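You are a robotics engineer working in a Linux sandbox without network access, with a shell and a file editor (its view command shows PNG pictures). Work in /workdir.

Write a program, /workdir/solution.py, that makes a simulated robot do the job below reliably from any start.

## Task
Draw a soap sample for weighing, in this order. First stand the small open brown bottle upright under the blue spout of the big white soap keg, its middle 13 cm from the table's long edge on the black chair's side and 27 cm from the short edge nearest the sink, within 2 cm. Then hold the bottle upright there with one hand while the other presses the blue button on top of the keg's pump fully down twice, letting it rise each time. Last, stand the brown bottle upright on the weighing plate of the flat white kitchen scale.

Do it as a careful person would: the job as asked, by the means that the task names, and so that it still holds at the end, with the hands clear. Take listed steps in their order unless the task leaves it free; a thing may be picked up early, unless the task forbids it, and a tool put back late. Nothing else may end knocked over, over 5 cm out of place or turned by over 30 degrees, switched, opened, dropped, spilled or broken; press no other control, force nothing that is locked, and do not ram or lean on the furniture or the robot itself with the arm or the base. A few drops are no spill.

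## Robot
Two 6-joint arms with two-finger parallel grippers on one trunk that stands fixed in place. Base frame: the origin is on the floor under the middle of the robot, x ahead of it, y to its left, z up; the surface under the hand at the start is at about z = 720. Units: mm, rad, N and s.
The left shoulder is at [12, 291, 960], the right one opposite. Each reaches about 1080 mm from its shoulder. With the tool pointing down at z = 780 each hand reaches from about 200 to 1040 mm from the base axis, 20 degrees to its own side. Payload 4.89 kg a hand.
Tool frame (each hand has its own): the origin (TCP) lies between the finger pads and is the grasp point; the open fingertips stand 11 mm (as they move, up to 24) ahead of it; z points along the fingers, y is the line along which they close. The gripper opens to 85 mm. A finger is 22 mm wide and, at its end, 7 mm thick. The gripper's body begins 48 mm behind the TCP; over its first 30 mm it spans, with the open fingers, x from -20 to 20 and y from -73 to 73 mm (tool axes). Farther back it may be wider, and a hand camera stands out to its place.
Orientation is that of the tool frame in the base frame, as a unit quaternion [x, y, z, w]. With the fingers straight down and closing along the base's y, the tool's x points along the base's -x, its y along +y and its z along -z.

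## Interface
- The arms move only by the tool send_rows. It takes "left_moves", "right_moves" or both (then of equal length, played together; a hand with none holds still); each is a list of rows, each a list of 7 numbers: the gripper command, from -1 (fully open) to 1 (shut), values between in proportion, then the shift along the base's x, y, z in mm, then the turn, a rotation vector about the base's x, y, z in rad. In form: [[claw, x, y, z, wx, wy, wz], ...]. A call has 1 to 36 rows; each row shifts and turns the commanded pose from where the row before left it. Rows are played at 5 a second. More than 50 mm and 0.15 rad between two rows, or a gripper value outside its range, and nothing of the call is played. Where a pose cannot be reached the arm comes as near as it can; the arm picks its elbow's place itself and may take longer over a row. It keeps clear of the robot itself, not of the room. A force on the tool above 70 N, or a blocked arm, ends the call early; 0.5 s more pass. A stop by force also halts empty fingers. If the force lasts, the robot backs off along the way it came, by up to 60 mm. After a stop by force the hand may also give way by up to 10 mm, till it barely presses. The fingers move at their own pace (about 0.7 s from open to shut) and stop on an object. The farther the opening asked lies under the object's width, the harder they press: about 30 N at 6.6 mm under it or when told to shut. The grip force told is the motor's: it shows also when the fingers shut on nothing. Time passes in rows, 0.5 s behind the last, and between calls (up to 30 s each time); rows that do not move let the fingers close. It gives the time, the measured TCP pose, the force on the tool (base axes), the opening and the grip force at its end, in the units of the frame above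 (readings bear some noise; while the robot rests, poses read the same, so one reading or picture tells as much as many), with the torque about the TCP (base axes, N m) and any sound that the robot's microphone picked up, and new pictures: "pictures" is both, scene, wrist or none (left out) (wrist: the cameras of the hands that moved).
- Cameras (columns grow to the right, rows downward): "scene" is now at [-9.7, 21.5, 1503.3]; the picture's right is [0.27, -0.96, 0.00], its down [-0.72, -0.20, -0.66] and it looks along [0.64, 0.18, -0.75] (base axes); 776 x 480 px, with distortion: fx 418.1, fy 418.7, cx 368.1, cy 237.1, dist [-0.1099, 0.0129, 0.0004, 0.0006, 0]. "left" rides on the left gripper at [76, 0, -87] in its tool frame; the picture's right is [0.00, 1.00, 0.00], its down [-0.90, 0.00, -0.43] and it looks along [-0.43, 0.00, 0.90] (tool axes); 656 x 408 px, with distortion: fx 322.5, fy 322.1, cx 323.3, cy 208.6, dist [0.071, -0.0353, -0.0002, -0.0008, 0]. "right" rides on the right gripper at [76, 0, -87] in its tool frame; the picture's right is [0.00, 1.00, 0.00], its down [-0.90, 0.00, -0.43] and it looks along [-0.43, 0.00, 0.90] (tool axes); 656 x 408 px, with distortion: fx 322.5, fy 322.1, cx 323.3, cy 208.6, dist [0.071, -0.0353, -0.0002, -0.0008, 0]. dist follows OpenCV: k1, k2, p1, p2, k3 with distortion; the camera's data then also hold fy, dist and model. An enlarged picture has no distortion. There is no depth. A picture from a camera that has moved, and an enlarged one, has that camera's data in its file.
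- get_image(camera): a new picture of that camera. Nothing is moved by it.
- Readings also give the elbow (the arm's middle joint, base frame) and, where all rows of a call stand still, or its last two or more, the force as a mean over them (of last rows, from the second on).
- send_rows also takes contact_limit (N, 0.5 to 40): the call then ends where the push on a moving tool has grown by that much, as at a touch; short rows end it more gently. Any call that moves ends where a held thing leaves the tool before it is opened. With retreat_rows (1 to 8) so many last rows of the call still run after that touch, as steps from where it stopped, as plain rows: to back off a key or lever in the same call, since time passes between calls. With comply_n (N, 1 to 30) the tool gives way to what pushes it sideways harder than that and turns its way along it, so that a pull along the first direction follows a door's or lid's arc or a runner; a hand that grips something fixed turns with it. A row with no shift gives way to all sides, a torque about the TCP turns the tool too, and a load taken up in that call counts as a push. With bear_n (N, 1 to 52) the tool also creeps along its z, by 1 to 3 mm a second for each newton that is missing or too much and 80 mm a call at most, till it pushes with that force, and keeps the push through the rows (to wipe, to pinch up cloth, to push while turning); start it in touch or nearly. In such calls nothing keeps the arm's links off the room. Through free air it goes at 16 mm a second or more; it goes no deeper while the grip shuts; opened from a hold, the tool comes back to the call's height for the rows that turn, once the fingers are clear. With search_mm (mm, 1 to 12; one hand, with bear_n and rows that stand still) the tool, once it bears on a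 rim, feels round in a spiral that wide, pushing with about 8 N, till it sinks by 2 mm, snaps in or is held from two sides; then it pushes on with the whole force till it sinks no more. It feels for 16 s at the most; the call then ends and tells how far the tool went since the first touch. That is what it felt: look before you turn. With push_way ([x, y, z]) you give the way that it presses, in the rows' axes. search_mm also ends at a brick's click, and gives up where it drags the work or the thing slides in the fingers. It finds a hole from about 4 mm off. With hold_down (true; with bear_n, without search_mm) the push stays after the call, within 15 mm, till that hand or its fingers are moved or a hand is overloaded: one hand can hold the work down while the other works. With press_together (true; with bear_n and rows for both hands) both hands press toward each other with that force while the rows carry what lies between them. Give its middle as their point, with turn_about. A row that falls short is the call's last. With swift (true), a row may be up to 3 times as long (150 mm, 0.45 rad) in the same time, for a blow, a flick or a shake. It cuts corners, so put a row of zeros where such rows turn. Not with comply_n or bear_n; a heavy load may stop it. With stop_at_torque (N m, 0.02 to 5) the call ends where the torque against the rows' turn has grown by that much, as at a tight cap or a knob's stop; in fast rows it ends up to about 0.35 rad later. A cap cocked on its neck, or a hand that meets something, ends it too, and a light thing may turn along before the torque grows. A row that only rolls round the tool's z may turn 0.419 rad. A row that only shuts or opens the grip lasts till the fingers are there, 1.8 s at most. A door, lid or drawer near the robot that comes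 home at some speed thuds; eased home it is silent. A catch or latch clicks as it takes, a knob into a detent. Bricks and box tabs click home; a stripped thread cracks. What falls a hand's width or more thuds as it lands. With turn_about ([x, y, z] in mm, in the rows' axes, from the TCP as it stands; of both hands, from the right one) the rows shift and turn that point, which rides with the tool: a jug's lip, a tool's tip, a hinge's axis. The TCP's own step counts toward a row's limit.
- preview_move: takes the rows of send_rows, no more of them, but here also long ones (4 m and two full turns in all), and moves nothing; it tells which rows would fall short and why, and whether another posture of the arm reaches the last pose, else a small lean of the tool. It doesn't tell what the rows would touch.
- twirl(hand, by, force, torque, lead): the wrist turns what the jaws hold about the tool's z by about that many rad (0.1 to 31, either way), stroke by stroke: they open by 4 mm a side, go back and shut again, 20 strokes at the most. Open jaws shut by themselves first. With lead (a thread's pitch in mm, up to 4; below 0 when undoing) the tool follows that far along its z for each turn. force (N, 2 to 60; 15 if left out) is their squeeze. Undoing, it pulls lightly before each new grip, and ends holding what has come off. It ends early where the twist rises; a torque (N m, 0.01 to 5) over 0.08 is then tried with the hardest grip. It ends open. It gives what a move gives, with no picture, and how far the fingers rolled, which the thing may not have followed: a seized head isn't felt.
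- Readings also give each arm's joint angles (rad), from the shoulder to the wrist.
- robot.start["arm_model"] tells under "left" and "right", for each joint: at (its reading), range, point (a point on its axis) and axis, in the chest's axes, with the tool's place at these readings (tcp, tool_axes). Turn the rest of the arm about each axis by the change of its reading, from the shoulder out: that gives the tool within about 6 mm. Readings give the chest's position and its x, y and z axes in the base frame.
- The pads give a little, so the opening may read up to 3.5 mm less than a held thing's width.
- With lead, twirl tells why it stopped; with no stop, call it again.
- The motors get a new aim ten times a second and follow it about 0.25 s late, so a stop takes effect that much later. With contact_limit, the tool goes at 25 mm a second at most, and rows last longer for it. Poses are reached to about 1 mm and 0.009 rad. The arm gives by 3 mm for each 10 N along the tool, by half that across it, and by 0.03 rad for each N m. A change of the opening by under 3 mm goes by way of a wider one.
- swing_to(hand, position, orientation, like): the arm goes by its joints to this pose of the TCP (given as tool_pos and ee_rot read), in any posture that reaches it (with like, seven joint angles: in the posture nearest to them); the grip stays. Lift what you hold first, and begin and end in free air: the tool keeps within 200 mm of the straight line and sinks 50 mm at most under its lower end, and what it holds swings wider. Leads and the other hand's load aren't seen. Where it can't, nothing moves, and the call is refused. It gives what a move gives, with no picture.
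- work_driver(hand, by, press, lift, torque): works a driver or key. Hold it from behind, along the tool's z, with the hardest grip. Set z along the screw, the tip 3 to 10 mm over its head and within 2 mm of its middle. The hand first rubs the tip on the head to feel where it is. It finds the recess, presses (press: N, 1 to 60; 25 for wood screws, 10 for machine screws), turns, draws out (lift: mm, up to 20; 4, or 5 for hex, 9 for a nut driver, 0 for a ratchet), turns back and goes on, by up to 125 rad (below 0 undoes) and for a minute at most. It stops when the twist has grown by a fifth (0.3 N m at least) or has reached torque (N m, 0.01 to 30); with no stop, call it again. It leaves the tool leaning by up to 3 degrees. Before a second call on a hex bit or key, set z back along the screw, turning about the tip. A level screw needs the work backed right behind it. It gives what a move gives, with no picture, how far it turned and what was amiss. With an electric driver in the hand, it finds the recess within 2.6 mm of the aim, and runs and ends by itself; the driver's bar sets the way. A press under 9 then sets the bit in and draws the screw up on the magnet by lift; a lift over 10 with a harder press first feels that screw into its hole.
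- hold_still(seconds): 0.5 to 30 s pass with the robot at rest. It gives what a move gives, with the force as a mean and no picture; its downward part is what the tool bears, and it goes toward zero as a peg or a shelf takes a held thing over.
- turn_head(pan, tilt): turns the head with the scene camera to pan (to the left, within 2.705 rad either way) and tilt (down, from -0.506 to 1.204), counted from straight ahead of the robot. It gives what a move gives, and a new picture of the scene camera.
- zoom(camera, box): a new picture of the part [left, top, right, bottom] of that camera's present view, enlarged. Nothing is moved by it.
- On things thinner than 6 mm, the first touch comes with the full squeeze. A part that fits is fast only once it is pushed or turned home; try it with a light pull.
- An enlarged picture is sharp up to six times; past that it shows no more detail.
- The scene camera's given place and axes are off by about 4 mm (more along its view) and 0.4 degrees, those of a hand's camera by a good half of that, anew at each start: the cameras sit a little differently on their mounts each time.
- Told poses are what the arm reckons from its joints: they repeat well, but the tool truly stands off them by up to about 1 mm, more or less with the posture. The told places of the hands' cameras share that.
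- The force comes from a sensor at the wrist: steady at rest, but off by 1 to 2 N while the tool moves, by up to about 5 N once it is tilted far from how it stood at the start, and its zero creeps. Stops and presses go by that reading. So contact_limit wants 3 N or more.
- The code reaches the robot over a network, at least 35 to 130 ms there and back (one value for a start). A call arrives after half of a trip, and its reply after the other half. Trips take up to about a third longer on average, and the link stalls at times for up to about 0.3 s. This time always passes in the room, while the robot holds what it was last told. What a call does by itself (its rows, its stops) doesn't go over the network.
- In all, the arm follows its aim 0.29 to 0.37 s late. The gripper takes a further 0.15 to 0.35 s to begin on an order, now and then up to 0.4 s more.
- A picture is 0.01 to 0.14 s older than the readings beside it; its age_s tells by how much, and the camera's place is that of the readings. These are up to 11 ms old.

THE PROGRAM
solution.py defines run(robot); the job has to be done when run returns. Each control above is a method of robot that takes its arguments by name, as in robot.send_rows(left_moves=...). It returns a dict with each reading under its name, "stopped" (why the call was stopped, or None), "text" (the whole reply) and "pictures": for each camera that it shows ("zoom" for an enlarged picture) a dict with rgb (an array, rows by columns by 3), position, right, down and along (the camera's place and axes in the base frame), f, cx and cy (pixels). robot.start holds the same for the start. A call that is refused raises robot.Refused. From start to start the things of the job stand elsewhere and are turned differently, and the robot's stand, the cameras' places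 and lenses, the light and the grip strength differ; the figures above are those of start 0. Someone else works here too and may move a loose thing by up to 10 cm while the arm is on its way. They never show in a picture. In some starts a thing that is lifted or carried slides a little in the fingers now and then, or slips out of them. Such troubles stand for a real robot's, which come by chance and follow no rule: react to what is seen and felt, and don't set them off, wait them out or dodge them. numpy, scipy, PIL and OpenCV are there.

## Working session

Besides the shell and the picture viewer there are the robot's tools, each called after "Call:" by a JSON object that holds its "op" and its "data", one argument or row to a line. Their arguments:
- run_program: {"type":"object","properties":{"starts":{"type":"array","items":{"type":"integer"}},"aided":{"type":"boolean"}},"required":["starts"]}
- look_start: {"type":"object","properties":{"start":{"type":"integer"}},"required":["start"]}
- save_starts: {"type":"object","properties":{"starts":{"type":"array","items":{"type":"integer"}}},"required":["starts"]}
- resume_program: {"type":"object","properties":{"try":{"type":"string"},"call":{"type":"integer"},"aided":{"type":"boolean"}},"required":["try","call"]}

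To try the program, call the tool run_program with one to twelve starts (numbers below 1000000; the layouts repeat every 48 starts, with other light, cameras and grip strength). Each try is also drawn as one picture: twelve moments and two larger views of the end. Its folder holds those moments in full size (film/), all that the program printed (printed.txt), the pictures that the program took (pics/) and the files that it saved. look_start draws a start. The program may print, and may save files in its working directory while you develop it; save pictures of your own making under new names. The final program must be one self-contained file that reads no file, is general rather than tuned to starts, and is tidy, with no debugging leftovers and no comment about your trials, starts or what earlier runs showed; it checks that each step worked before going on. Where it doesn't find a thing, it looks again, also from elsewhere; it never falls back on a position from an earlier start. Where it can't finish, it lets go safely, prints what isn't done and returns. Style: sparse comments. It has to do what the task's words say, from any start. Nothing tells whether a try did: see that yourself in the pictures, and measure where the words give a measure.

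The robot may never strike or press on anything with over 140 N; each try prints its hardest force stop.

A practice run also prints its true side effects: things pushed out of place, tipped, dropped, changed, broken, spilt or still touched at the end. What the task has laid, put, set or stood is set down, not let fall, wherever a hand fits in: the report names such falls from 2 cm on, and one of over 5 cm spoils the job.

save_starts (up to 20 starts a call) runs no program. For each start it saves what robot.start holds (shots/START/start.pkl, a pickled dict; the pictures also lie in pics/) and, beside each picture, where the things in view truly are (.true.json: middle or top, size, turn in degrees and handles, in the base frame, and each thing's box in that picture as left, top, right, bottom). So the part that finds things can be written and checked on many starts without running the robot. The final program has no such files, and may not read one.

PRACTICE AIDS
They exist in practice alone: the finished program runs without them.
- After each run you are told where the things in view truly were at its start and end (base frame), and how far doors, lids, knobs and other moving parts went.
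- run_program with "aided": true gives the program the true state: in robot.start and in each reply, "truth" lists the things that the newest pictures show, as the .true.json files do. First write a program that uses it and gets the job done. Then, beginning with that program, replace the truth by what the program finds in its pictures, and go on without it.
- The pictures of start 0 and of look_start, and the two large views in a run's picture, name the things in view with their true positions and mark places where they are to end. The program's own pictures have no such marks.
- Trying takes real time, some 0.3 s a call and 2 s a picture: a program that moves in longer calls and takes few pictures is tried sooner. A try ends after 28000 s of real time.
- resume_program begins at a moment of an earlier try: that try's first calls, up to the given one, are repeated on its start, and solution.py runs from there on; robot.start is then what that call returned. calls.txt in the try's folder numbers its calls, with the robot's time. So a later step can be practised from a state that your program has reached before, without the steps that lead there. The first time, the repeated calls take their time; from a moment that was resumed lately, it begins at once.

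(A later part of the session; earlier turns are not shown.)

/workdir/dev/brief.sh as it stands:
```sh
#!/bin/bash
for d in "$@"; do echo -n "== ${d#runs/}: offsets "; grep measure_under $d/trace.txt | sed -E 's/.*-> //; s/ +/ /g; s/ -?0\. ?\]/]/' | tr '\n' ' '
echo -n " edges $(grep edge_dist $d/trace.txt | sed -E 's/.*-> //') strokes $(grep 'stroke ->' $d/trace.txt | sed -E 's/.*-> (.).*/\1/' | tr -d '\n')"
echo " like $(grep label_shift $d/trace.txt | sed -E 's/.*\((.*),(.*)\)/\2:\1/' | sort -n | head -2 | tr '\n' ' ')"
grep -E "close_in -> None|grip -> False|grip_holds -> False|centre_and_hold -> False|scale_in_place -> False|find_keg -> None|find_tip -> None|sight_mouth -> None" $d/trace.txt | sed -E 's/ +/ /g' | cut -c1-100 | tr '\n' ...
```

```bash
cd /workdir; cp dev/main.py solution.py; cp dev/main.py dev/main_v7.py; bash dev/brief.sh runs/045_start* | cut -c1-210; grep -E "play|label_shift|grip_holds -> False|set_down|route" runs/045_start624/trace.txt | awk '$1>28 && $1<90' | cut -c1-130 | head -50; awk 'length>120' dev/main.py; python3 - <<'E'
import ast,re
s=open('dev/main.py').read(); t=ast.parse(s)
names={n.name for n in ast.walk(t) if isinstance(n,(ast.FunctionDef,ast.ClassDef))}|{n.id for n in ast.walk(t) if isinstance(n,ast.Name) and n.id.isupper()}
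print('unused:',[n for n in names if len(re.findall(r'\b'+n+r'\b',s))<2])
E
grep -n "#" dev/main.py
```

```text
== 045_start614: offsets [-7. 3.1] [ 0.4 1.2]  edges [132. 264.] strokes TT like 0.83:0.00 0.83:0.00 
== 045_start624: offsets [-2.6 0.2] [-0.2 -0.6]  edges [128. 270.] strokes TT like 0.77:5.76 0.85:0.30 
     196.0 grip_holds -> False;
== 045_start657: offsets [-4.9 -1.7] [-0.8 0.2]  edges [124. 270.] strokes TT like 0.97:0.00 0.97:0.00 
== 045_start662: offsets [ 0.3 2.9] [ 0.8 0.2]  edges [128. 268.] strokes TT like 0.84:2.50 0.85:2.50 
== 045_start663: offsets [-4.3 1.7] [-6.5 3.4] [-6.6 3.3] [ 0.5 0.4]  edges [122. 270.] strokes TT like 0.96:0.00 0.96:0.00 
     4.3 find_keg -> None;147.9 sight_mouth -> None;173.9 sight_mouth -> None;184.4 sight_mouth -> None;
== 045_start669: offsets [ 0.9 -0.2]  edges [130. 266.] strokes TT like 0.95:0.00 0.96:0.00 
29.8     play -> True L[781.1  33.3 783.6] w74.4 g0.1 F[0.0, 0.4, -0.1] 
31.9     play -> True L[781.2  33.3 783.6] w40.0 g29.9 F[-0.6, 0.8, 0.6] 
31.9   route -> (([782.4  32.7 737. ],-0.79),([745.1  10.  737. ],-0.79),([711.9 -18.  737. ],-0.79),([681.5 -48.4 737. ],-0.92))
34.3     play -> True L[782.1  33.1 800.9] w40.0 g30.0 F[0.3, 0.8, -0.3] 
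34.3      label_shift -> (0.00,0.98)
37.0     play -> True L[745.1  10.7 801.5] w40.0 g30.5 F[-0.1, 1.2, 0.1] 
37.0      label_shift -> (0.00,0.98)
38.9     play -> True L[711.5 -18.1 800.9] w40.0 g29.8 F[-0.4, 0.6, 0.2] 
38.9      label_shift -> (0.00,0.98)
40.8     play -> True L[680.8 -47.8 800.6] w40.0 g30.2 F[0.5, 0.8, 0.0] 
40.8      label_shift -> (0.00,0.98)
44.5    play -> False L[681.  -48.  783.5] w40.0 g30.3 F[-0.2, 0.4, 0.7] stopped in row 15 (left hand): the force on the tool chan
44.5   set_down -> None keg([ 831.  -188.9 1046. ],[821.2 -39.2 855. ]) scale([600. 205. 738.],0.02) foot[681.2 -48.3 720. ]
46.0    play -> True L[681.  -48.  783.5] w74.8 g0.0 F[0.0, 0.6, 0.3] 
48.4    play -> True L[664.1 -26.  910.9] w74.8 g0.1 F[-0.5, 0.4, -0.4] 
50.0    play -> True L[664.5 -27.1 991.1] w74.8 g0.1 F[-0.7, 0.3, -0.6] 
52.8     play -> True R[ 659.3 -159.9 1199.6] w85.2 g0.0 F[0.1, -0.1, 0.0] L[ 528.2  155.4 1139.7] w74.8 g0.0 F[0.4, 0.1, -0.2] 
54.1     play -> True R[ 659.1 -160.2 1200.6] w85.2 g0.1 F[-0.2, -0.1, -0.8] L[ 528.2  155.3 1139.7] w74.8 g0.1 F[0.5, 0.0, 0.4] 
58.9     play -> True L[625.1  23.6 938.5] w74.8 g0.0 F[-0.7, 1.8, 0.7] 
60.9     play -> True L[625.4  24.9 858.4] w74.8 g0.0 F[-1.2, 1.8, 1.0] 
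65.5     play -> True L[658.1 -16.4 809.2] w74.8 g0.1 F[-1.2, 1.8, 1.0] 
69.6     play -> True L[683.9 -51.  765.8] w74.8 g0.1 F[-1.1, 1.7, 0.6] 
72.2     play -> True L[683.8 -51.1 766.2] w39.6 g30.8 F[-0.5, 1.7, 0.3] 
72.2   route -> (([684.7 -51.5 737. ],-0.92),([715.2 -39.5 737. ],-0.79),([751.  -39.5 737. ],-0.79),([786.9 -39.5 737. ],-0.79),(
73.8     play -> True L[683.8 -49.7 783.3] w39.6 g30.3 F[-0.6, 1.5, -0.2] 
73.8      label_shift -> (0.00,0.98)
75.5     play -> True L[714.1 -39.  782.9] w39.6 g30.3 F[-0.9, 1.6, 0.6] 
75.5      label_shift -> (0.00,0.97)
77.2     play -> True L[750.1 -37.6 784.3] w39.6 g30.5 F[-1.6, 1.5, 0.0] 
77.2      label_shift -> (0.00,0.97)
78.9     play -> True L[785.5 -39.  782.8] w39.6 g31.0 F[-1.3, 1.7, 0.2] 
78.9      label_shift -> (0.00,0.97)
80.6     play -> True L[820.4 -38.1 783.7] w39.6 g30.4 F[-1.5, 1.6, 0.5] 
80.6      label_shift -> (0.00,0.97)
84.2    play -> False L[820.4 -38.7 766.5] w39.6 g31.0 F[-0.3, 2.1, 1.2] stopped in row 14 (left hand): the force on the tool chan
84.2   set_down -> None keg([ 831.  -188.9 1046. ],[821.2 -39.2 855. ]) scale([600. 205. 738.],0.02) foot[821.5 -39.6 720. ]
86.0    play -> True L[820.5 -38.7 766.5] w74.4 g0.1 F[-1.4, 2.0, 0.1] 
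88.3    play -> True L[748.2  18.8 858. ] w74.4 g0.0 F[-0.6, 1.3, 0.1] 
89.5      play -> True R[ 658.5 -159.9 1200.6] w85.2 g0.0 F[0.2, -0.2, -0.3] 
unused: ['run']
11:# Lengths are in mm; heights count from the table top.
24:# Round shapes as convex parts, each a list of (radius, height).
39:# Spheres (x, y, z, radius) in tool axes that cover fingers, body, wrist and camera.
291:        # A camera that looks along the table needs some play in height for its mounting error.
402:    # How near the wrist can come to the shoulder's axis, by its height.
463:        # Clear bottles hardly show in pictures, so the table beyond the scale counts as full of them.
671:    # Looking
818:    # Handling the bottle
879:        # The bottle is never put down astride the scale's rim.
923:            # Held from above, the bottle only goes to a place where it can be taken from the side.
947:    # Handling the keg
957:        # The standing bottle marks the spot that the spout has to stay over.
989:                # A keg that lags has play in the fingers, which a correction must take up first.
1034:        # The arm gives under load, so it is sent deeper than the stroke.
1046:    # The steps
```

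Call:
{"op": "run_program", "data": {
  "starts": [7201,7202,7203,7204,7205,7207,7208,7209,7211,7213,7214,7215]
}}

```text
start 7201: the program ran to its end; ended at 186 s after 138 calls; force stops 0; side effects: none; picture: runs/046_start7201/film.png
truly, at the start (base frame, mm): brown bottle middle [655.0, -45.0, 770.0], turned 147.0 degrees; filling spot top [870.0, -10.0, 720.0], turned -180.0 degrees; soap pump middle [870.0, -160.0, 1040.0], slid to -0.0 (shut 0.0, open 40.0); kitchen scale pan top [673.0, 240.0, 738.0], turned -90.0 degrees
truly, at the end (base frame, mm): brown bottle middle [669.0, 238.0, 788.0], turned 171.0 degrees; filling spot top [870.0, -10.0, 720.0], turned -180.0 degrees; soap pump middle [870.0, -160.0, 1040.0], slid to -0.0 (shut 0.0, open 40.0); kitchen scale pan top [673.0, 240.0, 738.0], turned -90.0 degrees; bottle cap middle [655.0, -200.0, 817.0], turned -180.0 degrees; kitchen scale tare button middle [569.0, 185.0, 739.0], slid to -0.0 (shut 0.0, open 2.0); bottle cap middle [580.0, -130.0, 817.0], turned -180.0 degrees; bottle cap middle [580.0, -210.0, 817.0], turned -180.0 degrees; soap keg middle [870.0, -127.0, 855.0], turned -180.0 degrees; kitchen scale middle [655.0, 240.0, 729.0], turned -90.0 degrees; small bottle middle [562.0, 410.0, 772.0], turned 60.0 degrees; small bottle middle [642.0, 413.0, 772.0], turned 100.0 degrees; small soap bottle middle [655.0, -200.0, 772.0], turned -180.0 degrees
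truly, parts that move: soap pump slides from 0 (shut) to 40 (open) mm: -0 at the start, -0 to 40 on the way, -0 at the end; kitchen scale tare button slides from 0 (shut) to 2 (open) mm: -0 at the start, -0 to -0 on the way, -0 at the end
The sample is drawn and stands on the scale.

start 7202: the program ran to its end; ended at 222 s after 156 calls; force stops 0; side effects: none; picture: runs/046_start7202/film.png
truly, at the start (base frame, mm): brown bottle middle [736.0, -99.0, 770.0], turned 87.0 degrees; filling spot top [920.0, -10.0, 720.0], turned 180.0 degrees; soap pump middle [920.0, -160.0, 1040.0], slid to -0.0 (shut 0.0, open 40.0); kitchen scale pan top [723.0, 240.0, 738.0], turned -90.0 degrees
truly, at the end (base frame, mm): brown bottle middle [721.0, 241.0, 788.0], turned 129.0 degrees; filling spot top [920.0, -10.0, 720.0], turned 180.0 degrees; soap pump middle [920.0, -160.0, 1040.0], slid to -0.0 (shut 0.0, open 40.0); kitchen scale pan top [723.0, 240.0, 738.0], turned -90.0 degrees; bottle cap middle [705.0, -200.0, 817.0], turned 180.0 degrees; bottle cap middle [630.0, -130.0, 817.0], turned 180.0 degrees; kitchen scale tare button middle [619.0, 185.0, 739.0], slid to -0.0 (shut 0.0, open 2.0); bottle cap middle [630.0, -210.0, 817.0], turned 180.0 degrees; soap keg middle [920.0, -127.0, 855.0], turned 180.0 degrees; kitchen scale middle [705.0, 240.0, 729.0], turned -90.0 degrees; small bottle middle [613.0, 410.0, 772.0], turned 60.0 degrees; small bottle middle [692.0, 413.0, 772.0], turned 100.0 degrees; small soap bottle middle [705.0, -200.0, 772.0], turned 180.0 degrees
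truly, parts that move: soap pump slides from 0 (shut) to 40 (open) mm: -0 at the start, -0 to 40 on the way, -0 at the end; kitchen scale tare button slides from 0 (shut) to 2 (open) mm: -0 at the start, -0 to -0 on the way, -0 at the end
The sample is drawn and stands on the scale.

start 7203: the program ran to its end; ended at 191 s after 138 calls; force stops 0; side effects: none; picture: runs/046_start7203/film.png
truly, at the start (base frame, mm): brown bottle middle [671.0, -96.0, 770.0], turned -161.0 degrees; filling spot top [820.0, -10.0, 720.0], turned 180.0 degrees; soap pump middle [820.0, -160.0, 1040.0], slid to -0.0 (shut 0.0, open 40.0); kitchen scale pan top [623.0, 240.0, 738.0], turned -90.0 degrees; bottle cap middle [530.0, -210.0, 817.0], turned 180.0 degrees; bottle cap middle [530.0, -130.0, 817.0], turned 180.0 degrees; bottle cap middle [605.0, -200.0, 817.0], turned 180.0 degrees
truly, at the end (base frame, mm): brown bottle middle [623.0, 243.0, 788.0], turned -136.0 degrees; filling spot top [820.0, -10.0, 720.0], turned 180.0 degrees; soap pump middle [820.0, -160.0, 1040.0], slid to -0.0 (shut 0.0, open 40.0); kitchen scale pan top [623.0, 240.0, 738.0], turned -90.0 degrees; bottle cap middle [605.0, -200.0, 817.0], turned 180.0 degrees; bottle cap middle [530.0, -130.0, 817.0], turned 180.0 degrees; kitchen scale tare button middle [519.0, 185.0, 739.0], slid to -0.0 (shut 0.0, open 2.0); bottle cap middle [530.0, -210.0, 817.0], turned 180.0 degrees; soap keg middle [820.0, -127.0, 855.0], turned 180.0 degrees; kitchen scale middle [605.0, 240.0, 729.0], turned -90.0 degrees; small bottle middle [513.0, 410.0, 772.0], turned 60.0 degrees; small bottle middle [592.0, 413.0, 772.0], turned 100.0 degrees; small soap bottle middle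 [605.0, -200.0, 772.0], turned 180.0 degrees
truly, parts that move: soap pump slides from 0 (shut) to 40 (open) mm: -0 at the start, -0 to 40 on the way, -0 at the end; kitchen scale tare button slides from 0 (shut) to 2 (open) mm: -0 at the start, -0 to -0 on the way, -0 at the end
The sample is drawn and stands on the scale.

start 7204: the program ran to its end; ended at 239 s after 177 calls; force stops 0; side effects: none; picture: runs/046_start7204/film.png
truly, at the start (base frame, mm): brown bottle middle [667.0, 11.0, 770.0], turned 76.0 degrees; filling spot top [870.0, -60.0, 720.0], turned -180.0 degrees; soap pump middle [870.0, -210.0, 1040.0], slid to -0.0 (shut 0.0, open 40.0); kitchen scale pan top [673.0, 190.0, 738.0], turned -90.0 degrees
truly, at the end (base frame, mm): brown bottle middle [670.0, 188.0, 788.0], turned 71.0 degrees; filling spot top [870.0, -60.0, 720.0], turned -180.0 degrees; soap pump middle [870.0, -210.0, 1040.0], slid to -0.0 (shut 0.0, open 40.0); kitchen scale pan top [673.0, 190.0, 738.0], turned -90.0 degrees; bottle cap middle [655.0, -250.0, 817.0], turned -180.0 degrees; bottle cap middle [580.0, -180.0, 817.0], turned -180.0 degrees; kitchen scale tare button middle [569.0, 135.0, 739.0], slid to -0.0 (shut 0.0, open 2.0); bottle cap middle [580.0, -260.0, 817.0], turned -180.0 degrees; soap keg middle [870.0, -177.0, 855.0], turned 180.0 degrees; kitchen scale middle [655.0, 190.0, 729.0], turned -90.0 degrees; small bottle middle [562.0, 360.0, 772.0], turned 60.0 degrees; small bottle middle [642.0, 363.0, 772.0], turned 100.0 degrees; small soap bottle middle [655.0, -250.0, 772.0], turned -180.0 degrees
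truly, parts that move: soap pump slides from 0 (shut) to 40 (open) mm: -0 at the start, -0 to 40 on the way, -0 at the end; kitchen scale tare button slides from 0 (shut) to 2 (open) mm: -0 at the start, -0 to -0 on the way, -0 at the end
The sample is drawn and stands on the scale.

start 7205: the program ran to its end; ended at 203 s after 158 calls; force stops 0; side effects: none; picture: runs/046_start7205/film.png
truly, at the start (base frame, mm): brown bottle middle [568.0, 8.0, 770.0], turned -75.0 degrees; filling spot top [870.0, -10.0, 720.0], turned 180.0 degrees; soap pump middle [870.0, -160.0, 1040.0], slid to -0.0 (shut 0.0, open 40.0); kitchen scale pan top [673.0, 240.0, 738.0], turned -90.0 degrees
truly, at the end (base frame, mm): brown bottle middle [669.0, 243.0, 788.0], turned -46.0 degrees; filling spot top [870.0, -10.0, 720.0], turned 180.0 degrees; soap pump middle [870.0, -160.0, 1040.0], slid to -0.0 (shut 0.0, open 40.0); kitchen scale pan top [673.0, 240.0, 738.0], turned -90.0 degrees; bottle cap middle [655.0, -200.0, 817.0], turned 180.0 degrees; bottle cap middle [580.0, -130.0, 817.0], turned 180.0 degrees; kitchen scale tare button middle [569.0, 185.0, 739.0], slid to -0.0 (shut 0.0, open 2.0); bottle cap middle [580.0, -210.0, 817.0], turned 180.0 degrees; soap keg middle [870.0, -127.0, 855.0], turned 180.0 degrees; kitchen scale middle [655.0, 240.0, 729.0], turned -90.0 degrees; small bottle middle [563.0, 410.0, 772.0], turned 60.0 degrees; small bottle middle [642.0, 413.0, 772.0], turned 100.0 degrees; small soap bottle middle [655.0, -200.0, 772.0], turned 180.0 degrees
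truly, parts that move: soap pump slides from 0 (shut) to 40 (open) mm: -0 at the start, -0 to 40 on the way, -0 at the end; kitchen scale tare button slides from 0 (shut) to 2 (open) mm: -0 at the start, -0 to -0 on the way, -0 at the end
The sample is drawn and stands on the scale.

start 7207: the program ran to its end; ended at 166 s after 119 calls; force stops 0; side effects: none; picture: runs/046_start7207/film.png
truly, at the start (base frame, mm): brown bottle middle [777.0, -28.0, 770.0], turned -170.0 degrees; filling spot top [920.0, -10.0, 720.0], turned 180.0 degrees; soap pump middle [920.0, -160.0, 1040.0], slid to -0.0 (shut 0.0, open 40.0); kitchen scale pan top [723.0, 240.0, 738.0], turned -90.0 degrees
truly, at the end (base frame, mm): brown bottle middle [724.0, 236.0, 788.0], turned -153.0 degrees; filling spot top [920.0, -10.0, 720.0], turned 180.0 degrees; soap pump middle [920.0, -160.0, 1040.0], slid to -0.0 (shut 0.0, open 40.0); kitchen scale pan top [723.0, 240.0, 738.0], turned -90.0 degrees; bottle cap middle [705.0, -200.0, 817.0], turned 180.0 degrees; bottle cap middle [630.0, -130.0, 817.0], turned 180.0 degrees; kitchen scale tare button middle [619.0, 185.0, 739.0], slid to -0.0 (shut 0.0, open 2.0); bottle cap middle [630.0, -210.0, 817.0], turned 180.0 degrees; soap keg middle [920.0, -127.0, 855.0], turned 180.0 degrees; kitchen scale middle [705.0, 240.0, 729.0], turned -90.0 degrees; small bottle middle [613.0, 410.0, 772.0], turned 60.0 degrees; small bottle middle [692.0, 413.0, 772.0], turned 100.0 degrees; small soap bottle middle [705.0, -200.0, 772.0], turned 180.0 degrees
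truly, parts that move: soap pump slides from 0 (shut) to 40 (open) mm: -0 at the start, -0 to 40 on the way, -0 at the end; kitchen scale tare button slides from 0 (shut) to 2 (open) mm: -0 at the start, -0 to -0 on the way, -0 at the end
The sample is drawn and stands on the scale.

start 7208: the program ran to its end; ended at 200 s after 156 calls; force stops 0; side effects: none; picture: runs/046_start7208/film.png
truly, at the start (base frame, mm): brown bottle middle [596.0, 124.0, 770.0], turned -3.0 degrees; filling spot top [820.0, 40.0, 720.0], turned 180.0 degrees; soap pump middle [820.0, -110.0, 1040.0], slid to -0.0 (shut 0.0, open 40.0); kitchen scale pan top [623.0, 290.0, 738.0], turned -90.0 degrees; bottle cap middle [530.0, -80.0, 817.0], turned 180.0 degrees; bottle cap middle [530.0, -160.0, 817.0], turned 180.0 degrees; bottle cap middle [605.0, -150.0, 817.0], turned 180.0 degrees
truly, at the end (base frame, mm): brown bottle middle [621.0, 285.0, 788.0], turned 1.0 degrees; filling spot top [820.0, 40.0, 720.0], turned 180.0 degrees; soap pump middle [820.0, -110.0, 1040.0], slid to -0.0 (shut 0.0, open 40.0); kitchen scale pan top [623.0, 290.0, 738.0], turned -90.0 degrees; bottle cap middle [605.0, -150.0, 817.0], turned 180.0 degrees; bottle cap middle [530.0, -80.0, 817.0], turned 180.0 degrees; kitchen scale tare button middle [519.0, 235.0, 739.0], slid to -0.0 (shut 0.0, open 2.0); bottle cap middle [530.0, -160.0, 817.0], turned 180.0 degrees; soap keg middle [820.0, -77.0, 855.0], turned 180.0 degrees; kitchen scale middle [605.0, 290.0, 729.0], turned -90.0 degrees; small bottle middle [513.0, 460.0, 772.0], turned 60.0 degrees; small bottle middle [592.0, 463.0, 772.0], turned 100.0 degrees; small soap bottle middle [605.0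, -150.0, 772.0], turned 180.0 degrees
truly, parts that move: soap pump slides from 0 (shut) to 40 (open) mm: -0 at the start, -0 to 40 on the way, -0 at the end; kitchen scale tare button slides from 0 (shut) to 2 (open) mm: -0 at the start, -0 to -0 on the way, -0 at the end
The sample is drawn and stands on the scale.

start 7209: the program ran to its end; ended at 177 s after 135 calls; force stops 0; side effects: none; picture: runs/046_start7209/film.png
truly, at the start (base frame, mm): brown bottle middle [822.0, -11.0, 770.0], turned 88.0 degrees; filling spot top [920.0, -60.0, 720.0], turned -180.0 degrees; kitchen scale pan top [723.0, 190.0, 738.0], turned -90.0 degrees
truly, at the end (base frame, mm): brown bottle middle [721.0, 191.0, 788.0], turned 105.0 degrees; filling spot top [920.0, -60.0, 720.0], turned -180.0 degrees; soap pump middle [920.0, -210.0, 1040.0], slid to -0.0 (shut 0.0, open 40.0); kitchen scale pan top [723.0, 190.0, 738.0], turned -90.0 degrees; bottle cap middle [705.0, -250.0, 817.0], turned -180.0 degrees; bottle cap middle [630.0, -180.0, 817.0], turned -180.0 degrees; kitchen scale tare button middle [619.0, 135.0, 739.0], slid to -0.0 (shut 0.0, open 2.0); bottle cap middle [630.0, -260.0, 817.0], turned -180.0 degrees; soap keg middle [920.0, -177.0, 855.0], turned -180.0 degrees; kitchen scale middle [705.0, 190.0, 729.0], turned -90.0 degrees; small bottle middle [612.0, 360.0, 772.0], turned 60.0 degrees; small bottle middle [692.0, 363.0, 772.0], turned 100.0 degrees; small soap bottle middle [705.0, -250.0, 772.0], turned -180.0 degrees
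truly, parts that move: soap pump slides from 0 (shut) to 40 (open) mm: -0 at the start, -0 to 40 on the way, -0 at the end; kitchen scale tare button slides from 0 (shut) to 2 (open) mm: -0 at the start, -0 to -0 on the way, -0 at the end
The sample is drawn and stands on the scale.

start 7211: the program ran to its end; ended at 181 s after 136 calls; force stops 0; side effects: none; picture: runs/046_start7211/film.png
truly, at the start (base frame, mm): brown bottle middle [578.0, 77.0, 770.0], turned 125.0 degrees; filling spot top [820.0, 40.0, 720.0], turned 180.0 degrees; soap pump middle [820.0, -110.0, 1040.0], slid to -0.0 (shut 0.0, open 40.0); kitchen scale pan top [623.0, 290.0, 738.0], turned -90.0 degrees; bottle cap middle [530.0, -160.0, 817.0], turned 180.0 degrees; bottle cap middle [530.0, -80.0, 817.0], turned 180.0 degrees; bottle cap middle [605.0, -150.0, 817.0], turned 180.0 degrees
truly, at the end (base frame, mm): brown bottle middle [627.0, 289.0, 788.0], turned 146.0 degrees; filling spot top [820.0, 40.0, 720.0], turned 180.0 degrees; soap pump middle [820.0, -110.0, 1040.0], slid to -0.0 (shut 0.0, open 40.0); kitchen scale pan top [623.0, 290.0, 738.0], turned -90.0 degrees; bottle cap middle [605.0, -150.0, 817.0], turned 180.0 degrees; bottle cap middle [530.0, -80.0, 817.0], turned 180.0 degrees; kitchen scale tare button middle [519.0, 235.0, 739.0], slid to -0.0 (shut 0.0, open 2.0); bottle cap middle [530.0, -160.0, 817.0], turned 180.0 degrees; soap keg middle [820.0, -77.0, 855.0], turned 180.0 degrees; kitchen scale middle [605.0, 290.0, 729.0], turned -90.0 degrees; small bottle middle [513.0, 460.0, 772.0], turned 60.0 degrees; small bottle middle [592.0, 463.0, 772.0], turned 100.0 degrees; small soap bottle middle [605.0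, -150.0, 772.0], turned 180.0 degrees
truly, parts that move: soap pump slides from 0 (shut) to 40 (open) mm: -0 at the start, -0 to 40 on the way, -0 at the end; kitchen scale tare button slides from 0 (shut) to 2 (open) mm: -0 at the start, -0 to -0 on the way, -0 at the end
The sample is drawn and stands on the scale.

start 7213: the program ran to its end; ended at 189 s after 147 calls; force stops 0; side effects: none; picture: runs/046_start7213/film.png
truly, at the start (base frame, mm): brown bottle middle [554.0, 93.0, 770.0], turned 0.0 degrees; filling spot top [870.0, -10.0, 720.0], turned 180.0 degrees; soap pump middle [870.0, -160.0, 1040.0], slid to -0.0 (shut 0.0, open 40.0); kitchen scale pan top [673.0, 240.0, 738.0], turned -90.0 degrees; bottle cap middle [580.0, -130.0, 817.0], turned 180.0 degrees; bottle cap middle [580.0, -210.0, 817.0], turned 180.0 degrees; bottle cap middle [655.0, -200.0, 817.0], turned 180.0 degrees
truly, at the end (base frame, mm): brown bottle middle [673.0, 240.0, 788.0], turned 18.0 degrees; filling spot top [870.0, -10.0, 720.0], turned 180.0 degrees; soap pump middle [870.0, -160.0, 1040.0], slid to -0.0 (shut 0.0, open 40.0); kitchen scale pan top [673.0, 240.0, 738.0], turned -90.0 degrees; bottle cap middle [655.0, -200.0, 817.0], turned 180.0 degrees; bottle cap middle [580.0, -130.0, 817.0], turned 180.0 degrees; kitchen scale tare button middle [569.0, 185.0, 739.0], slid to -0.0 (shut 0.0, open 2.0); bottle cap middle [580.0, -210.0, 817.0], turned 180.0 degrees; soap keg middle [870.0, -127.0, 855.0], turned 180.0 degrees; kitchen scale middle [655.0, 240.0, 729.0], turned -90.0 degrees; small bottle middle [563.0, 410.0, 772.0], turned 60.0 degrees; small bottle middle [642.0, 413.0, 772.0], turned 100.0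 degrees; small soap bottle middle [655.0, -200.0, 772.0], turned 180.0 degrees
truly, parts that move: soap pump slides from 0 (shut) to 40 (open) mm: -0 at the start, -0 to 40 on the way, -0 at the end; kitchen scale tare button slides from 0 (shut) to 2 (open) mm: -0 at the start, -0 to -0 on the way, -0 at the end
The sample is drawn and stands on the scale.

start 7214: the program ran to its end; ended at 234 s after 170 calls; force stops 0; side effects: none; picture: runs/046_start7214/film.png
truly, at the start (base frame, mm): brown bottle middle [737.0, -98.0, 770.0], turned -170.0 degrees; filling spot top [870.0, -10.0, 720.0], turned 180.0 degrees; soap pump middle [870.0, -160.0, 1040.0], slid to -0.0 (shut 0.0, open 40.0); kitchen scale pan top [673.0, 240.0, 738.0], turned -90.0 degrees
truly, at the end (base frame, mm): brown bottle middle [671.0, 238.0, 788.0], turned -135.0 degrees; filling spot top [870.0, -10.0, 720.0], turned 180.0 degrees; soap pump middle [870.0, -160.0, 1040.0], slid to -0.0 (shut 0.0, open 40.0); kitchen scale pan top [673.0, 240.0, 738.0], turned -90.0 degrees; bottle cap middle [655.0, -200.0, 817.0], turned 180.0 degrees; bottle cap middle [580.0, -130.0, 817.0], turned 180.0 degrees; kitchen scale tare button middle [569.0, 185.0, 739.0], slid to -0.0 (shut 0.0, open 2.0); bottle cap middle [580.0, -210.0, 817.0], turned 180.0 degrees; soap keg middle [870.0, -127.0, 855.0], turned 180.0 degrees; kitchen scale middle [655.0, 240.0, 729.0], turned -90.0 degrees; small bottle middle [563.0, 410.0, 772.0], turned 60.0 degrees; small bottle middle [642.0, 413.0, 772.0], turned 100.0 degrees; small soap bottle middle [655.0, -200.0, 772.0], turned 180.0 degrees
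truly, parts that move: soap pump slides from 0 (shut) to 40 (open) mm: -0 at the start, -0 to 40 on the way, -0 at the end; kitchen scale tare button slides from 0 (shut) to 2 (open) mm: -0 at the start, -0 to -0 on the way, -0 at the end
The sample is drawn and stands on the scale.

start 7215: the program ran to its end; ended at 232 s after 177 calls; force stops 0; side effects: none; picture: runs/046_start7215/film.png
truly, at the start (base frame, mm): brown bottle middle [650.0, 55.0, 770.0], turned -93.0 degrees; filling spot top [920.0, 40.0, 720.0], turned 180.0 degrees; soap pump middle [920.0, -110.0, 1040.0], slid to -0.0 (shut 0.0, open 40.0); kitchen scale pan top [723.0, 290.0, 738.0], turned -90.0 degrees
truly, at the end (base frame, mm): brown bottle middle [722.0, 290.0, 788.0], turned -90.0 degrees; filling spot top [920.0, 40.0, 720.0], turned 180.0 degrees; soap pump middle [920.0, -110.0, 1040.0], slid to -0.0 (shut 0.0, open 40.0); kitchen scale pan top [723.0, 290.0, 738.0], turned -90.0 degrees; bottle cap middle [705.0, -150.0, 817.0], turned 180.0 degrees; bottle cap middle [630.0, -80.0, 817.0], turned 180.0 degrees; kitchen scale tare button middle [619.0, 235.0, 739.0], slid to -0.0 (shut 0.0, open 2.0); bottle cap middle [630.0, -160.0, 817.0], turned 180.0 degrees; kitchen scale middle [705.0, 290.0, 729.0], turned -90.0 degrees; soap keg middle [920.0, -77.0, 855.0], turned 180.0 degrees; small bottle middle [613.0, 460.0, 772.0], turned 60.0 degrees; small bottle middle [692.0, 463.0, 772.0], turned 100.0 degrees; small soap bottle middle [705.0, -150.0, 772.0], turned 180.0 degrees; small soap bottle middle [630.0, -80.0, 772.0], turned 180.0 degrees
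truly, parts that move: soap pump slides from 0 (shut) to 40 (open) mm: -0 at the start, -0 to 40 on the way, -0 at the end; kitchen scale tare button slides from 0 (shut) to 2 (open) mm: -0 at the start, -0 to -0 on the way, -0 at the end
The sample is drawn and stands on the scale.
```

Call:
{"op": "run_program", "data": {
  "starts": [7216,7218,7241,7242,7244,7247,7222,7229,7238,7239,7217,7223]
}}

```text
start 7216: the program ran to its end; ended at 210 s after 154 calls; force stops 0; side effects: none; picture: runs/047_start7216/film.png
truly, at the start (base frame, mm): brown bottle middle [480.0, 108.0, 770.0], turned -144.0 degrees; filling spot top [870.0, -10.0, 720.0], turned 180.0 degrees; soap pump middle [870.0, -160.0, 1040.0], slid to -0.0 (shut 0.0, open 40.0); kitchen scale pan top [673.0, 240.0, 738.0], turned -90.0 degrees
truly, at the end (base frame, mm): brown bottle middle [671.0, 242.0, 788.0], turned -109.0 degrees; filling spot top [870.0, -10.0, 720.0], turned 180.0 degrees; soap pump middle [870.0, -160.0, 1040.0], slid to -0.0 (shut 0.0, open 40.0); kitchen scale pan top [673.0, 240.0, 738.0], turned -90.0 degrees; bottle cap middle [655.0, -200.0, 817.0], turned 180.0 degrees; bottle cap middle [580.0, -130.0, 817.0], turned 180.0 degrees; kitchen scale tare button middle [569.0, 185.0, 739.0], slid to -0.0 (shut 0.0, open 2.0); bottle cap middle [580.0, -210.0, 817.0], turned 180.0 degrees; soap keg middle [870.0, -127.0, 855.0], turned 180.0 degrees; kitchen scale middle [655.0, 240.0, 729.0], turned -90.0 degrees; small bottle middle [563.0, 410.0, 772.0], turned 60.0 degrees; small bottle middle [642.0, 413.0, 772.0], turned 100.0 degrees; small soap bottle middle [655.0, -200.0, 772.0], turned 180.0 degrees
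truly, parts that move: soap pump slides from 0 (shut) to 40 (open) mm: -0 at the start, -0 to 40 on the way, -0 at the end; kitchen scale tare button slides from 0 (shut) to 2 (open) mm: -0 at the start, -0 to -0 on the way, -0 at the end
The sample is drawn and stands on the scale.

start 7218: the program ran to its end; ended at 205 s after 156 calls; force stops 0; side effects: none; picture: runs/047_start7218/film.png
truly, at the start (base frame, mm): brown bottle middle [617.0, 51.0, 770.0], turned 9.0 degrees; filling spot top [870.0, 40.0, 720.0], turned 180.0 degrees; soap pump middle [870.0, -110.0, 1040.0], slid to -0.0 (shut 0.0, open 40.0); kitchen scale pan top [673.0, 290.0, 738.0], turned -90.0 degrees
truly, at the end (base frame, mm): brown bottle middle [674.0, 295.0, 788.0], turned 26.0 degrees; filling spot top [870.0, 40.0, 720.0], turned 180.0 degrees; soap pump middle [870.0, -110.0, 1040.0], slid to -0.0 (shut 0.0, open 40.0); kitchen scale pan top [673.0, 290.0, 738.0], turned -90.0 degrees; bottle cap middle [655.0, -150.0, 817.0], turned 180.0 degrees; bottle cap middle [580.0, -80.0, 817.0], turned 180.0 degrees; kitchen scale tare button middle [569.0, 235.0, 739.0], slid to -0.0 (shut 0.0, open 2.0); bottle cap middle [580.0, -160.0, 817.0], turned 180.0 degrees; soap keg middle [870.0, -77.0, 855.0], turned 180.0 degrees; kitchen scale middle [655.0, 290.0, 729.0], turned -90.0 degrees; small bottle middle [563.0, 460.0, 772.0], turned 60.0 degrees; small bottle middle [642.0, 463.0, 772.0], turned 100.0 degrees; small soap bottle middle [655.0, -150.0, 772.0], turned 180.0 degrees
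truly, parts that move: soap pump slides from 0 (shut) to 40 (open) mm: -0 at the start, -0 to 40 on the way, -0 at the end; kitchen scale tare button slides from 0 (shut) to 2 (open) mm: -0 at the start, -0 to -0 on the way, -0 at the end
The sample is drawn and stands on the scale.

start 7241: the program ran to its end; ended at 198 s after 142 calls; force stops 0; side effects: none; picture: runs/047_start7241/film.png
truly, at the start (base frame, mm): brown bottle middle [640.0, -51.0, 770.0], turned -7.0 degrees; filling spot top [920.0, -10.0, 720.0], turned 180.0 degrees; soap pump middle [920.0, -160.0, 1040.0], slid to -0.0 (shut 0.0, open 40.0); kitchen scale pan top [723.0, 240.0, 738.0], turned -90.0 degrees
truly, at the end (base frame, mm): brown bottle middle [722.0, 238.0, 788.0], turned 26.0 degrees; filling spot top [920.0, -10.0, 720.0], turned 180.0 degrees; soap pump middle [920.0, -160.0, 1040.0], slid to -0.0 (shut 0.0, open 40.0); kitchen scale pan top [723.0, 240.0, 738.0], turned -90.0 degrees; bottle cap middle [705.0, -200.0, 817.0], turned 180.0 degrees; bottle cap middle [630.0, -130.0, 817.0], turned 180.0 degrees; kitchen scale tare button middle [619.0, 185.0, 739.0], slid to -0.0 (shut 0.0, open 2.0); bottle cap middle [630.0, -210.0, 817.0], turned 180.0 degrees; soap keg middle [920.0, -127.0, 855.0], turned 180.0 degrees; kitchen scale middle [705.0, 240.0, 729.0], turned -90.0 degrees; small bottle middle [613.0, 410.0, 772.0], turned 60.0 degrees; small bottle middle [692.0, 413.0, 772.0], turned 100.0 degrees; small soap bottle middle [705.0, -200.0, 772.0], turned 180.0 degrees
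truly, parts that move: soap pump slides from 0 (shut) to 40 (open) mm: -0 at the start, -0 to 40 on the way, -0 at the end; kitchen scale tare button slides from 0 (shut) to 2 (open) mm: -0 at the start, -0 to -0 on the way, -0 at the end
The sample is drawn and stands on the scale.

start 7242: the program ran to its end; ended at 183 s after 136 calls; force stops 0; side effects: none; picture: runs/047_start7242/film.png
truly, at the start (base frame, mm): brown bottle middle [802.0, 92.0, 770.0], turned -106.0 degrees; filling spot top [920.0, 40.0, 720.0], turned 180.0 degrees; soap pump middle [920.0, -110.0, 1040.0], slid to -0.0 (shut 0.0, open 40.0); kitchen scale pan top [723.0, 290.0, 738.0], turned -90.0 degrees
truly, at the end (base frame, mm): brown bottle middle [726.0, 288.0, 788.0], turned -90.0 degrees; filling spot top [920.0, 40.0, 720.0], turned 180.0 degrees; soap pump middle [920.0, -110.0, 1040.0], slid to -0.0 (shut 0.0, open 40.0); kitchen scale pan top [723.0, 290.0, 738.0], turned -90.0 degrees; bottle cap middle [705.0, -150.0, 817.0], turned 180.0 degrees; bottle cap middle [630.0, -80.0, 817.0], turned 180.0 degrees; kitchen scale tare button middle [619.0, 235.0, 739.0], slid to -0.0 (shut 0.0, open 2.0); bottle cap middle [630.0, -160.0, 817.0], turned 180.0 degrees; kitchen scale middle [705.0, 290.0, 729.0], turned -90.0 degrees; soap keg middle [920.0, -77.0, 855.0], turned 180.0 degrees; small bottle middle [613.0, 460.0, 772.0], turned 60.0 degrees; small bottle middle [692.0, 463.0, 772.0], turned 100.0 degrees; small soap bottle middle [705.0, -150.0, 772.0], turned 180.0 degrees; small soap bottle middle [630.0, -80.0, 772.0], turned 180.0 degrees
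truly, parts that move: soap pump slides from 0 (shut) to 40 (open) mm: -0 at the start, -0 to 40 on the way, -0 at the end; kitchen scale tare button slides from 0 (shut) to 2 (open) mm: -0 at the start, -0 to -0 on the way, -0 at the end
The sample is drawn and stands on the scale.

start 7244: the program ran to its end; ended at 202 s after 154 calls; force stops 0; side effects: none; picture: runs/047_start7244/film.png
truly, at the start (base frame, mm): brown bottle middle [532.0, 19.0, 770.0], turned -14.0 degrees; filling spot top [870.0, -60.0, 720.0], turned -180.0 degrees; soap pump middle [870.0, -210.0, 1040.0], slid to -0.0 (shut 0.0, open 40.0); kitchen scale pan top [673.0, 190.0, 738.0], turned -90.0 degrees; bottle cap middle [580.0, -260.0, 817.0], turned -180.0 degrees; bottle cap middle [580.0, -180.0, 817.0], turned -180.0 degrees; bottle cap middle [655.0, -250.0, 817.0], turned -180.0 degrees
truly, at the end (base frame, mm): brown bottle middle [675.0, 186.0, 788.0], turned 13.0 degrees; filling spot top [870.0, -60.0, 720.0], turned -180.0 degrees; soap pump middle [870.0, -210.0, 1040.0], slid to -0.0 (shut 0.0, open 40.0); kitchen scale pan top [673.0, 190.0, 738.0], turned -90.0 degrees; bottle cap middle [655.0, -250.0, 817.0], turned -180.0 degrees; bottle cap middle [580.0, -180.0, 817.0], turned -180.0 degrees; kitchen scale tare button middle [569.0, 135.0, 739.0], slid to -0.0 (shut 0.0, open 2.0); bottle cap middle [580.0, -260.0, 817.0], turned -180.0 degrees; soap keg middle [870.0, -177.0, 855.0], turned 180.0 degrees; kitchen scale middle [655.0, 190.0, 729.0], turned -90.0 degrees; small bottle middle [562.0, 360.0, 772.0], turned 60.0 degrees; small bottle middle [642.0, 363.0, 772.0], turned 100.0 degrees; small soap bottle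 middle [655.0, -250.0, 772.0], turned -180.0 degrees
truly, parts that move: soap pump slides from 0 (shut) to 40 (open) mm: -0 at the start, -0 to 40 on the way, -0 at the end; kitchen scale tare button slides from 0 (shut) to 2 (open) mm: -0 at the start, -0 to -0 on the way, -0 at the end
The sample is drawn and stands on the scale.

start 7247: the program ran to its end; ended at 211 s after 165 calls; force stops 0; side effects: none; picture: runs/047_start7247/film.png
truly, at the start (base frame, mm): brown bottle middle [556.0, 74.0, 770.0], turned -41.0 degrees; filling spot top [870.0, -10.0, 720.0], turned 180.0 degrees; soap pump middle [870.0, -160.0, 1040.0], slid to -0.0 (shut 0.0, open 40.0); kitchen scale pan top [673.0, 240.0, 738.0], turned -90.0 degrees
truly, at the end (base frame, mm): brown bottle middle [673.0, 244.0, 788.0], turned -16.0 degrees; filling spot top [870.0, -10.0, 720.0], turned 180.0 degrees; soap pump middle [870.0, -160.0, 1040.0], slid to -0.0 (shut 0.0, open 40.0); kitchen scale pan top [673.0, 240.0, 738.0], turned -90.0 degrees; bottle cap middle [655.0, -200.0, 817.0], turned 180.0 degrees; bottle cap middle [580.0, -130.0, 817.0], turned 180.0 degrees; kitchen scale tare button middle [569.0, 185.0, 739.0], slid to -0.0 (shut 0.0, open 2.0); bottle cap middle [580.0, -210.0, 817.0], turned 180.0 degrees; soap keg middle [870.0, -127.0, 855.0], turned 180.0 degrees; kitchen scale middle [655.0, 240.0, 729.0], turned -90.0 degrees; small bottle middle [563.0, 410.0, 772.0], turned 60.0 degrees; small bottle middle [642.0, 413.0, 772.0], turned 100.0 degrees; small soap bottle middle [655.0, -200.0, 772.0], turned 180.0 degrees
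truly, parts that move: soap pump slides from 0 (shut) to 40 (open) mm: -0 at the start, -0 to 40 on the way, -0 at the end; kitchen scale tare button slides from 0 (shut) to 2 (open) mm: -0 at the start, -0 to -0 on the way, -0 at the end
The sample is drawn and stands on the scale.

start 7222: the program ran to its end; ended at 530 s after 300 calls; force stops 0; side effects: none; picture: runs/047_start7222/film.png
truly, at the start (base frame, mm): brown bottle middle [508.0, -346.0, 770.0], turned -29.0 degrees; filling spot top [608.0, -622.0, 720.0], turned 135.0 degrees; soap pump middle [502.0, -728.0, 1040.0], slid to -0.0 (shut 0.0, open 40.0); kitchen scale pan top [646.0, -306.0, 738.0], turned -135.0 degrees
truly, at the end (base frame, mm): brown bottle middle [646.0, -303.0, 788.0], turned -98.0 degrees; filling spot top [608.0, -622.0, 720.0], turned 135.0 degrees; soap pump middle [496.0, -720.0, 1040.0], slid to -0.0 (shut 0.0, open 40.0); kitchen scale pan top [646.0, -306.0, 738.0], turned -135.0 degrees; kitchen scale tare button middle [533.0, -272.0, 739.0], slid to -0.0 (shut 0.0, open 2.0); kitchen scale middle [633.0, -293.0, 729.0], turned -135.0 degrees; small bottle middle [688.0, -107.0, 772.0], turned 15.0 degrees; small bottle middle [746.0, -162.0, 772.0], turned 55.0 degrees
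truly, parts that move: soap pump slides from 0 (shut) to 40 (open) mm: -0 at the start, -0 to 40 on the way, -0 at the end; kitchen scale tare button slides from 0 (shut) to 2 (open) mm: -0 at the start, -0 to -0 on the way, -0 at the end
The sample is drawn and stands on the scale.

start 7229: the program ran to its end; ended at 494 s after 279 calls; force stops 0; side effects: none; picture: runs/047_start7229/film.png
truly, at the start (base frame, mm): brown bottle middle [502.0, 450.0, 770.0], turned -14.0 degrees; filling spot top [657.0, 644.0, 720.0], turned -135.0 degrees; soap pump middle [764.0, 538.0, 1040.0], slid to -0.0 (shut 0.0, open 40.0); kitchen scale pan top [341.0, 681.0, 738.0], turned -45.0 degrees
truly, at the end (base frame, mm): brown bottle middle [340.0, 677.0, 788.0], turned 124.0 degrees; soap pump middle [772.0, 548.0, 1040.0], slid to -0.0 (shut 0.0, open 40.0); kitchen scale tare button middle [307.0, 569.0, 739.0], slid to -0.0 (shut 0.0, open 2.0); kitchen scale middle [329.0, 668.0, 729.0], turned -45.0 degrees; small bottle middle [143.0, 723.0, 772.0], turned 105.0 degrees; small bottle middle [197.0, 781.0, 772.0], turned 145.0 degrees
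truly, parts that move: soap pump slides from 0 (shut) to 40 (open) mm: -0 at the start, -0 to 40 on the way, -0 at the end; kitchen scale tare button slides from 0 (shut) to 2 (open) mm: -0 at the start, -0 to -0 on the way, -0 at the end
The sample is drawn and stands on the scale.

start 7238: the program ran to its end; ended at 222 s after 165 calls; force stops 0; side effects: none; picture: runs/047_start7238/film.png
truly, at the start (base frame, mm): brown bottle middle [714.0, -189.0, 770.0], turned -9.0 degrees; filling spot top [870.0, -10.0, 720.0], turned 180.0 degrees; soap pump middle [870.0, -160.0, 1040.0], slid to -0.0 (shut 0.0, open 40.0); kitchen scale pan top [673.0, 240.0, 738.0], turned -90.0 degrees
truly, at the end (base frame, mm): brown bottle middle [676.0, 241.0, 788.0], turned -20.0 degrees; filling spot top [870.0, -10.0, 720.0], turned 180.0 degrees; soap pump middle [870.0, -160.0, 1040.0], slid to -0.0 (shut 0.0, open 40.0); kitchen scale pan top [673.0, 240.0, 738.0], turned -90.0 degrees; bottle cap middle [655.0, -200.0, 817.0], turned 180.0 degrees; bottle cap middle [580.0, -130.0, 817.0], turned 180.0 degrees; kitchen scale tare button middle [569.0, 185.0, 739.0], slid to -0.0 (shut 0.0, open 2.0); bottle cap middle [580.0, -210.0, 817.0], turned 180.0 degrees; soap keg middle [870.0, -127.0, 855.0], turned 180.0 degrees; kitchen scale middle [655.0, 240.0, 729.0], turned -90.0 degrees; small bottle middle [563.0, 410.0, 772.0], turned 60.0 degrees; small bottle middle [642.0, 413.0, 772.0], turned 100.0 degrees; small soap bottle middle [655.0, -200.0, 772.0], turned 180.0 degrees
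truly, parts that move: soap pump slides from 0 (shut) to 40 (open) mm: -0 at the start, -0 to 40 on the way, -0 at the end; kitchen scale tare button slides from 0 (shut) to 2 (open) mm: -0 at the start, -0 to -0 on the way, -0 at the end
The sample is drawn and stands on the scale.

start 7239: the program ran to its end; ended at 412 s after 226 calls; force stops 0; side effects: none; picture: runs/047_start7239/film.png
truly, at the start (base frame, mm): brown bottle middle [680.0, -532.0, 770.0], turned -88.0 degrees; filling spot top [608.0, -552.0, 720.0], turned 135.0 degrees; soap pump middle [502.0, -658.0, 1040.0], slid to -0.0 (shut 0.0, open 40.0); kitchen scale pan top [646.0, -235.0, 738.0], turned -135.0 degrees
truly, at the end (base frame, mm): brown bottle middle [641.0, -235.0, 788.0], turned -34.0 degrees; filling spot top [608.0, -552.0, 720.0], turned 135.0 degrees; soap pump middle [501.0, -657.0, 1040.0], slid to -0.0 (shut 0.0, open 40.0); kitchen scale pan top [646.0, -235.0, 738.0], turned -135.0 degrees; kitchen scale tare button middle [533.0, -201.0, 739.0], slid to -0.0 (shut 0.0, open 2.0); kitchen scale middle [633.0, -223.0, 729.0], turned -135.0 degrees; small bottle middle [688.0, -37.0, 772.0], turned 15.0 degrees; small bottle middle [746.0, -91.0, 772.0], turned 55.0 degrees
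truly, parts that move: soap pump slides from 0 (shut) to 40 (open) mm: -0 at the start, -0 to 40 on the way, -0 at the end; kitchen scale tare button slides from 0 (shut) to 2 (open) mm: -0 at the start, -0 to -0 on the way, -0 at the end
The sample is drawn and stands on the scale.

start 7217: the program ran to its end; ended at 203 s after 155 calls; force stops 0; side effects: none; picture: runs/047_start7217/film.png
truly, at the start (base frame, mm): brown bottle middle [472.0, 80.0, 770.0], turned -39.0 degrees; filling spot top [870.0, -10.0, 720.0], turned 180.0 degrees; soap pump middle [870.0, -160.0, 1040.0], slid to -0.0 (shut 0.0, open 40.0); kitchen scale pan top [673.0, 240.0, 738.0], turned -90.0 degrees
truly, at the end (base frame, mm): brown bottle middle [672.0, 242.0, 788.0], turned -9.0 degrees; filling spot top [870.0, -10.0, 720.0], turned 180.0 degrees; soap pump middle [870.0, -160.0, 1040.0], slid to -0.0 (shut 0.0, open 40.0); kitchen scale pan top [673.0, 240.0, 738.0], turned -90.0 degrees; bottle cap middle [655.0, -200.0, 817.0], turned 180.0 degrees; bottle cap middle [580.0, -130.0, 817.0], turned 180.0 degrees; kitchen scale tare button middle [569.0, 185.0, 739.0], slid to -0.0 (shut 0.0, open 2.0); bottle cap middle [580.0, -210.0, 817.0], turned 180.0 degrees; kitchen scale middle [655.0, 240.0, 729.0], turned -90.0 degrees; soap keg middle [870.0, -127.0, 855.0], turned 180.0 degrees; small bottle middle [563.0, 410.0, 772.0], turned 60.0 degrees; small bottle middle [642.0, 413.0, 772.0], turned 100.0 degrees; small soap bottle middle [655.0, -200.0, 772.0], turned 180.0 degrees
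truly, parts that move: soap pump slides from 0 (shut) to 40 (open) mm: -0 at the start, -0 to 40 on the way, -0 at the end; kitchen scale tare button slides from 0 (shut) to 2 (open) mm: -0 at the start, -0 to -0 on the way, -0 at the end
The sample is drawn and stands on the scale.

start 7223: the program ran to its end; ended at 215 s after 165 calls; force stops 0; side effects: none; picture: runs/047_start7223/film.png
truly, at the start (base frame, mm): brown bottle middle [457.0, -162.0, 770.0], turned -113.0 degrees; filling spot top [820.0, -10.0, 720.0], turned 180.0 degrees; soap pump middle [820.0, -160.0, 1040.0], slid to -0.0 (shut 0.0, open 40.0); kitchen scale pan top [623.0, 240.0, 738.0], turned -90.0 degrees
truly, at the end (base frame, mm): brown bottle middle [618.0, 248.0, 788.0], turned -122.0 degrees; filling spot top [820.0, -10.0, 720.0], turned 180.0 degrees; soap pump middle [820.0, -160.0, 1040.0], slid to -0.0 (shut 0.0, open 40.0); kitchen scale pan top [623.0, 240.0, 738.0], turned -90.0 degrees; bottle cap middle [605.0, -200.0, 817.0], turned 180.0 degrees; bottle cap middle [530.0, -130.0, 817.0], turned 180.0 degrees; kitchen scale tare button middle [519.0, 185.0, 739.0], slid to -0.0 (shut 0.0, open 2.0); bottle cap middle [530.0, -210.0, 817.0], turned 180.0 degrees; kitchen scale middle [605.0, 240.0, 729.0], turned -90.0 degrees; soap keg middle [820.0, -127.0, 855.0], turned 180.0 degrees; small bottle middle [513.0, 410.0, 772.0], turned 60.0 degrees; small bottle middle [592.0, 413.0, 772.0], turned 100.0 degrees; small soap bottle middle [605.0, -200.0, 772.0], turned 180.0 degrees
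truly, parts that move: soap pump slides from 0 (shut) to 40 (open) mm: -0 at the start, -0 to 40 on the way, -0 at the end; kitchen scale tare button slides from 0 (shut) to 2 (open) mm: -0 at the start, -0 to -0 on the way, -0 at the end
The sample is drawn and stands on the scale.
```

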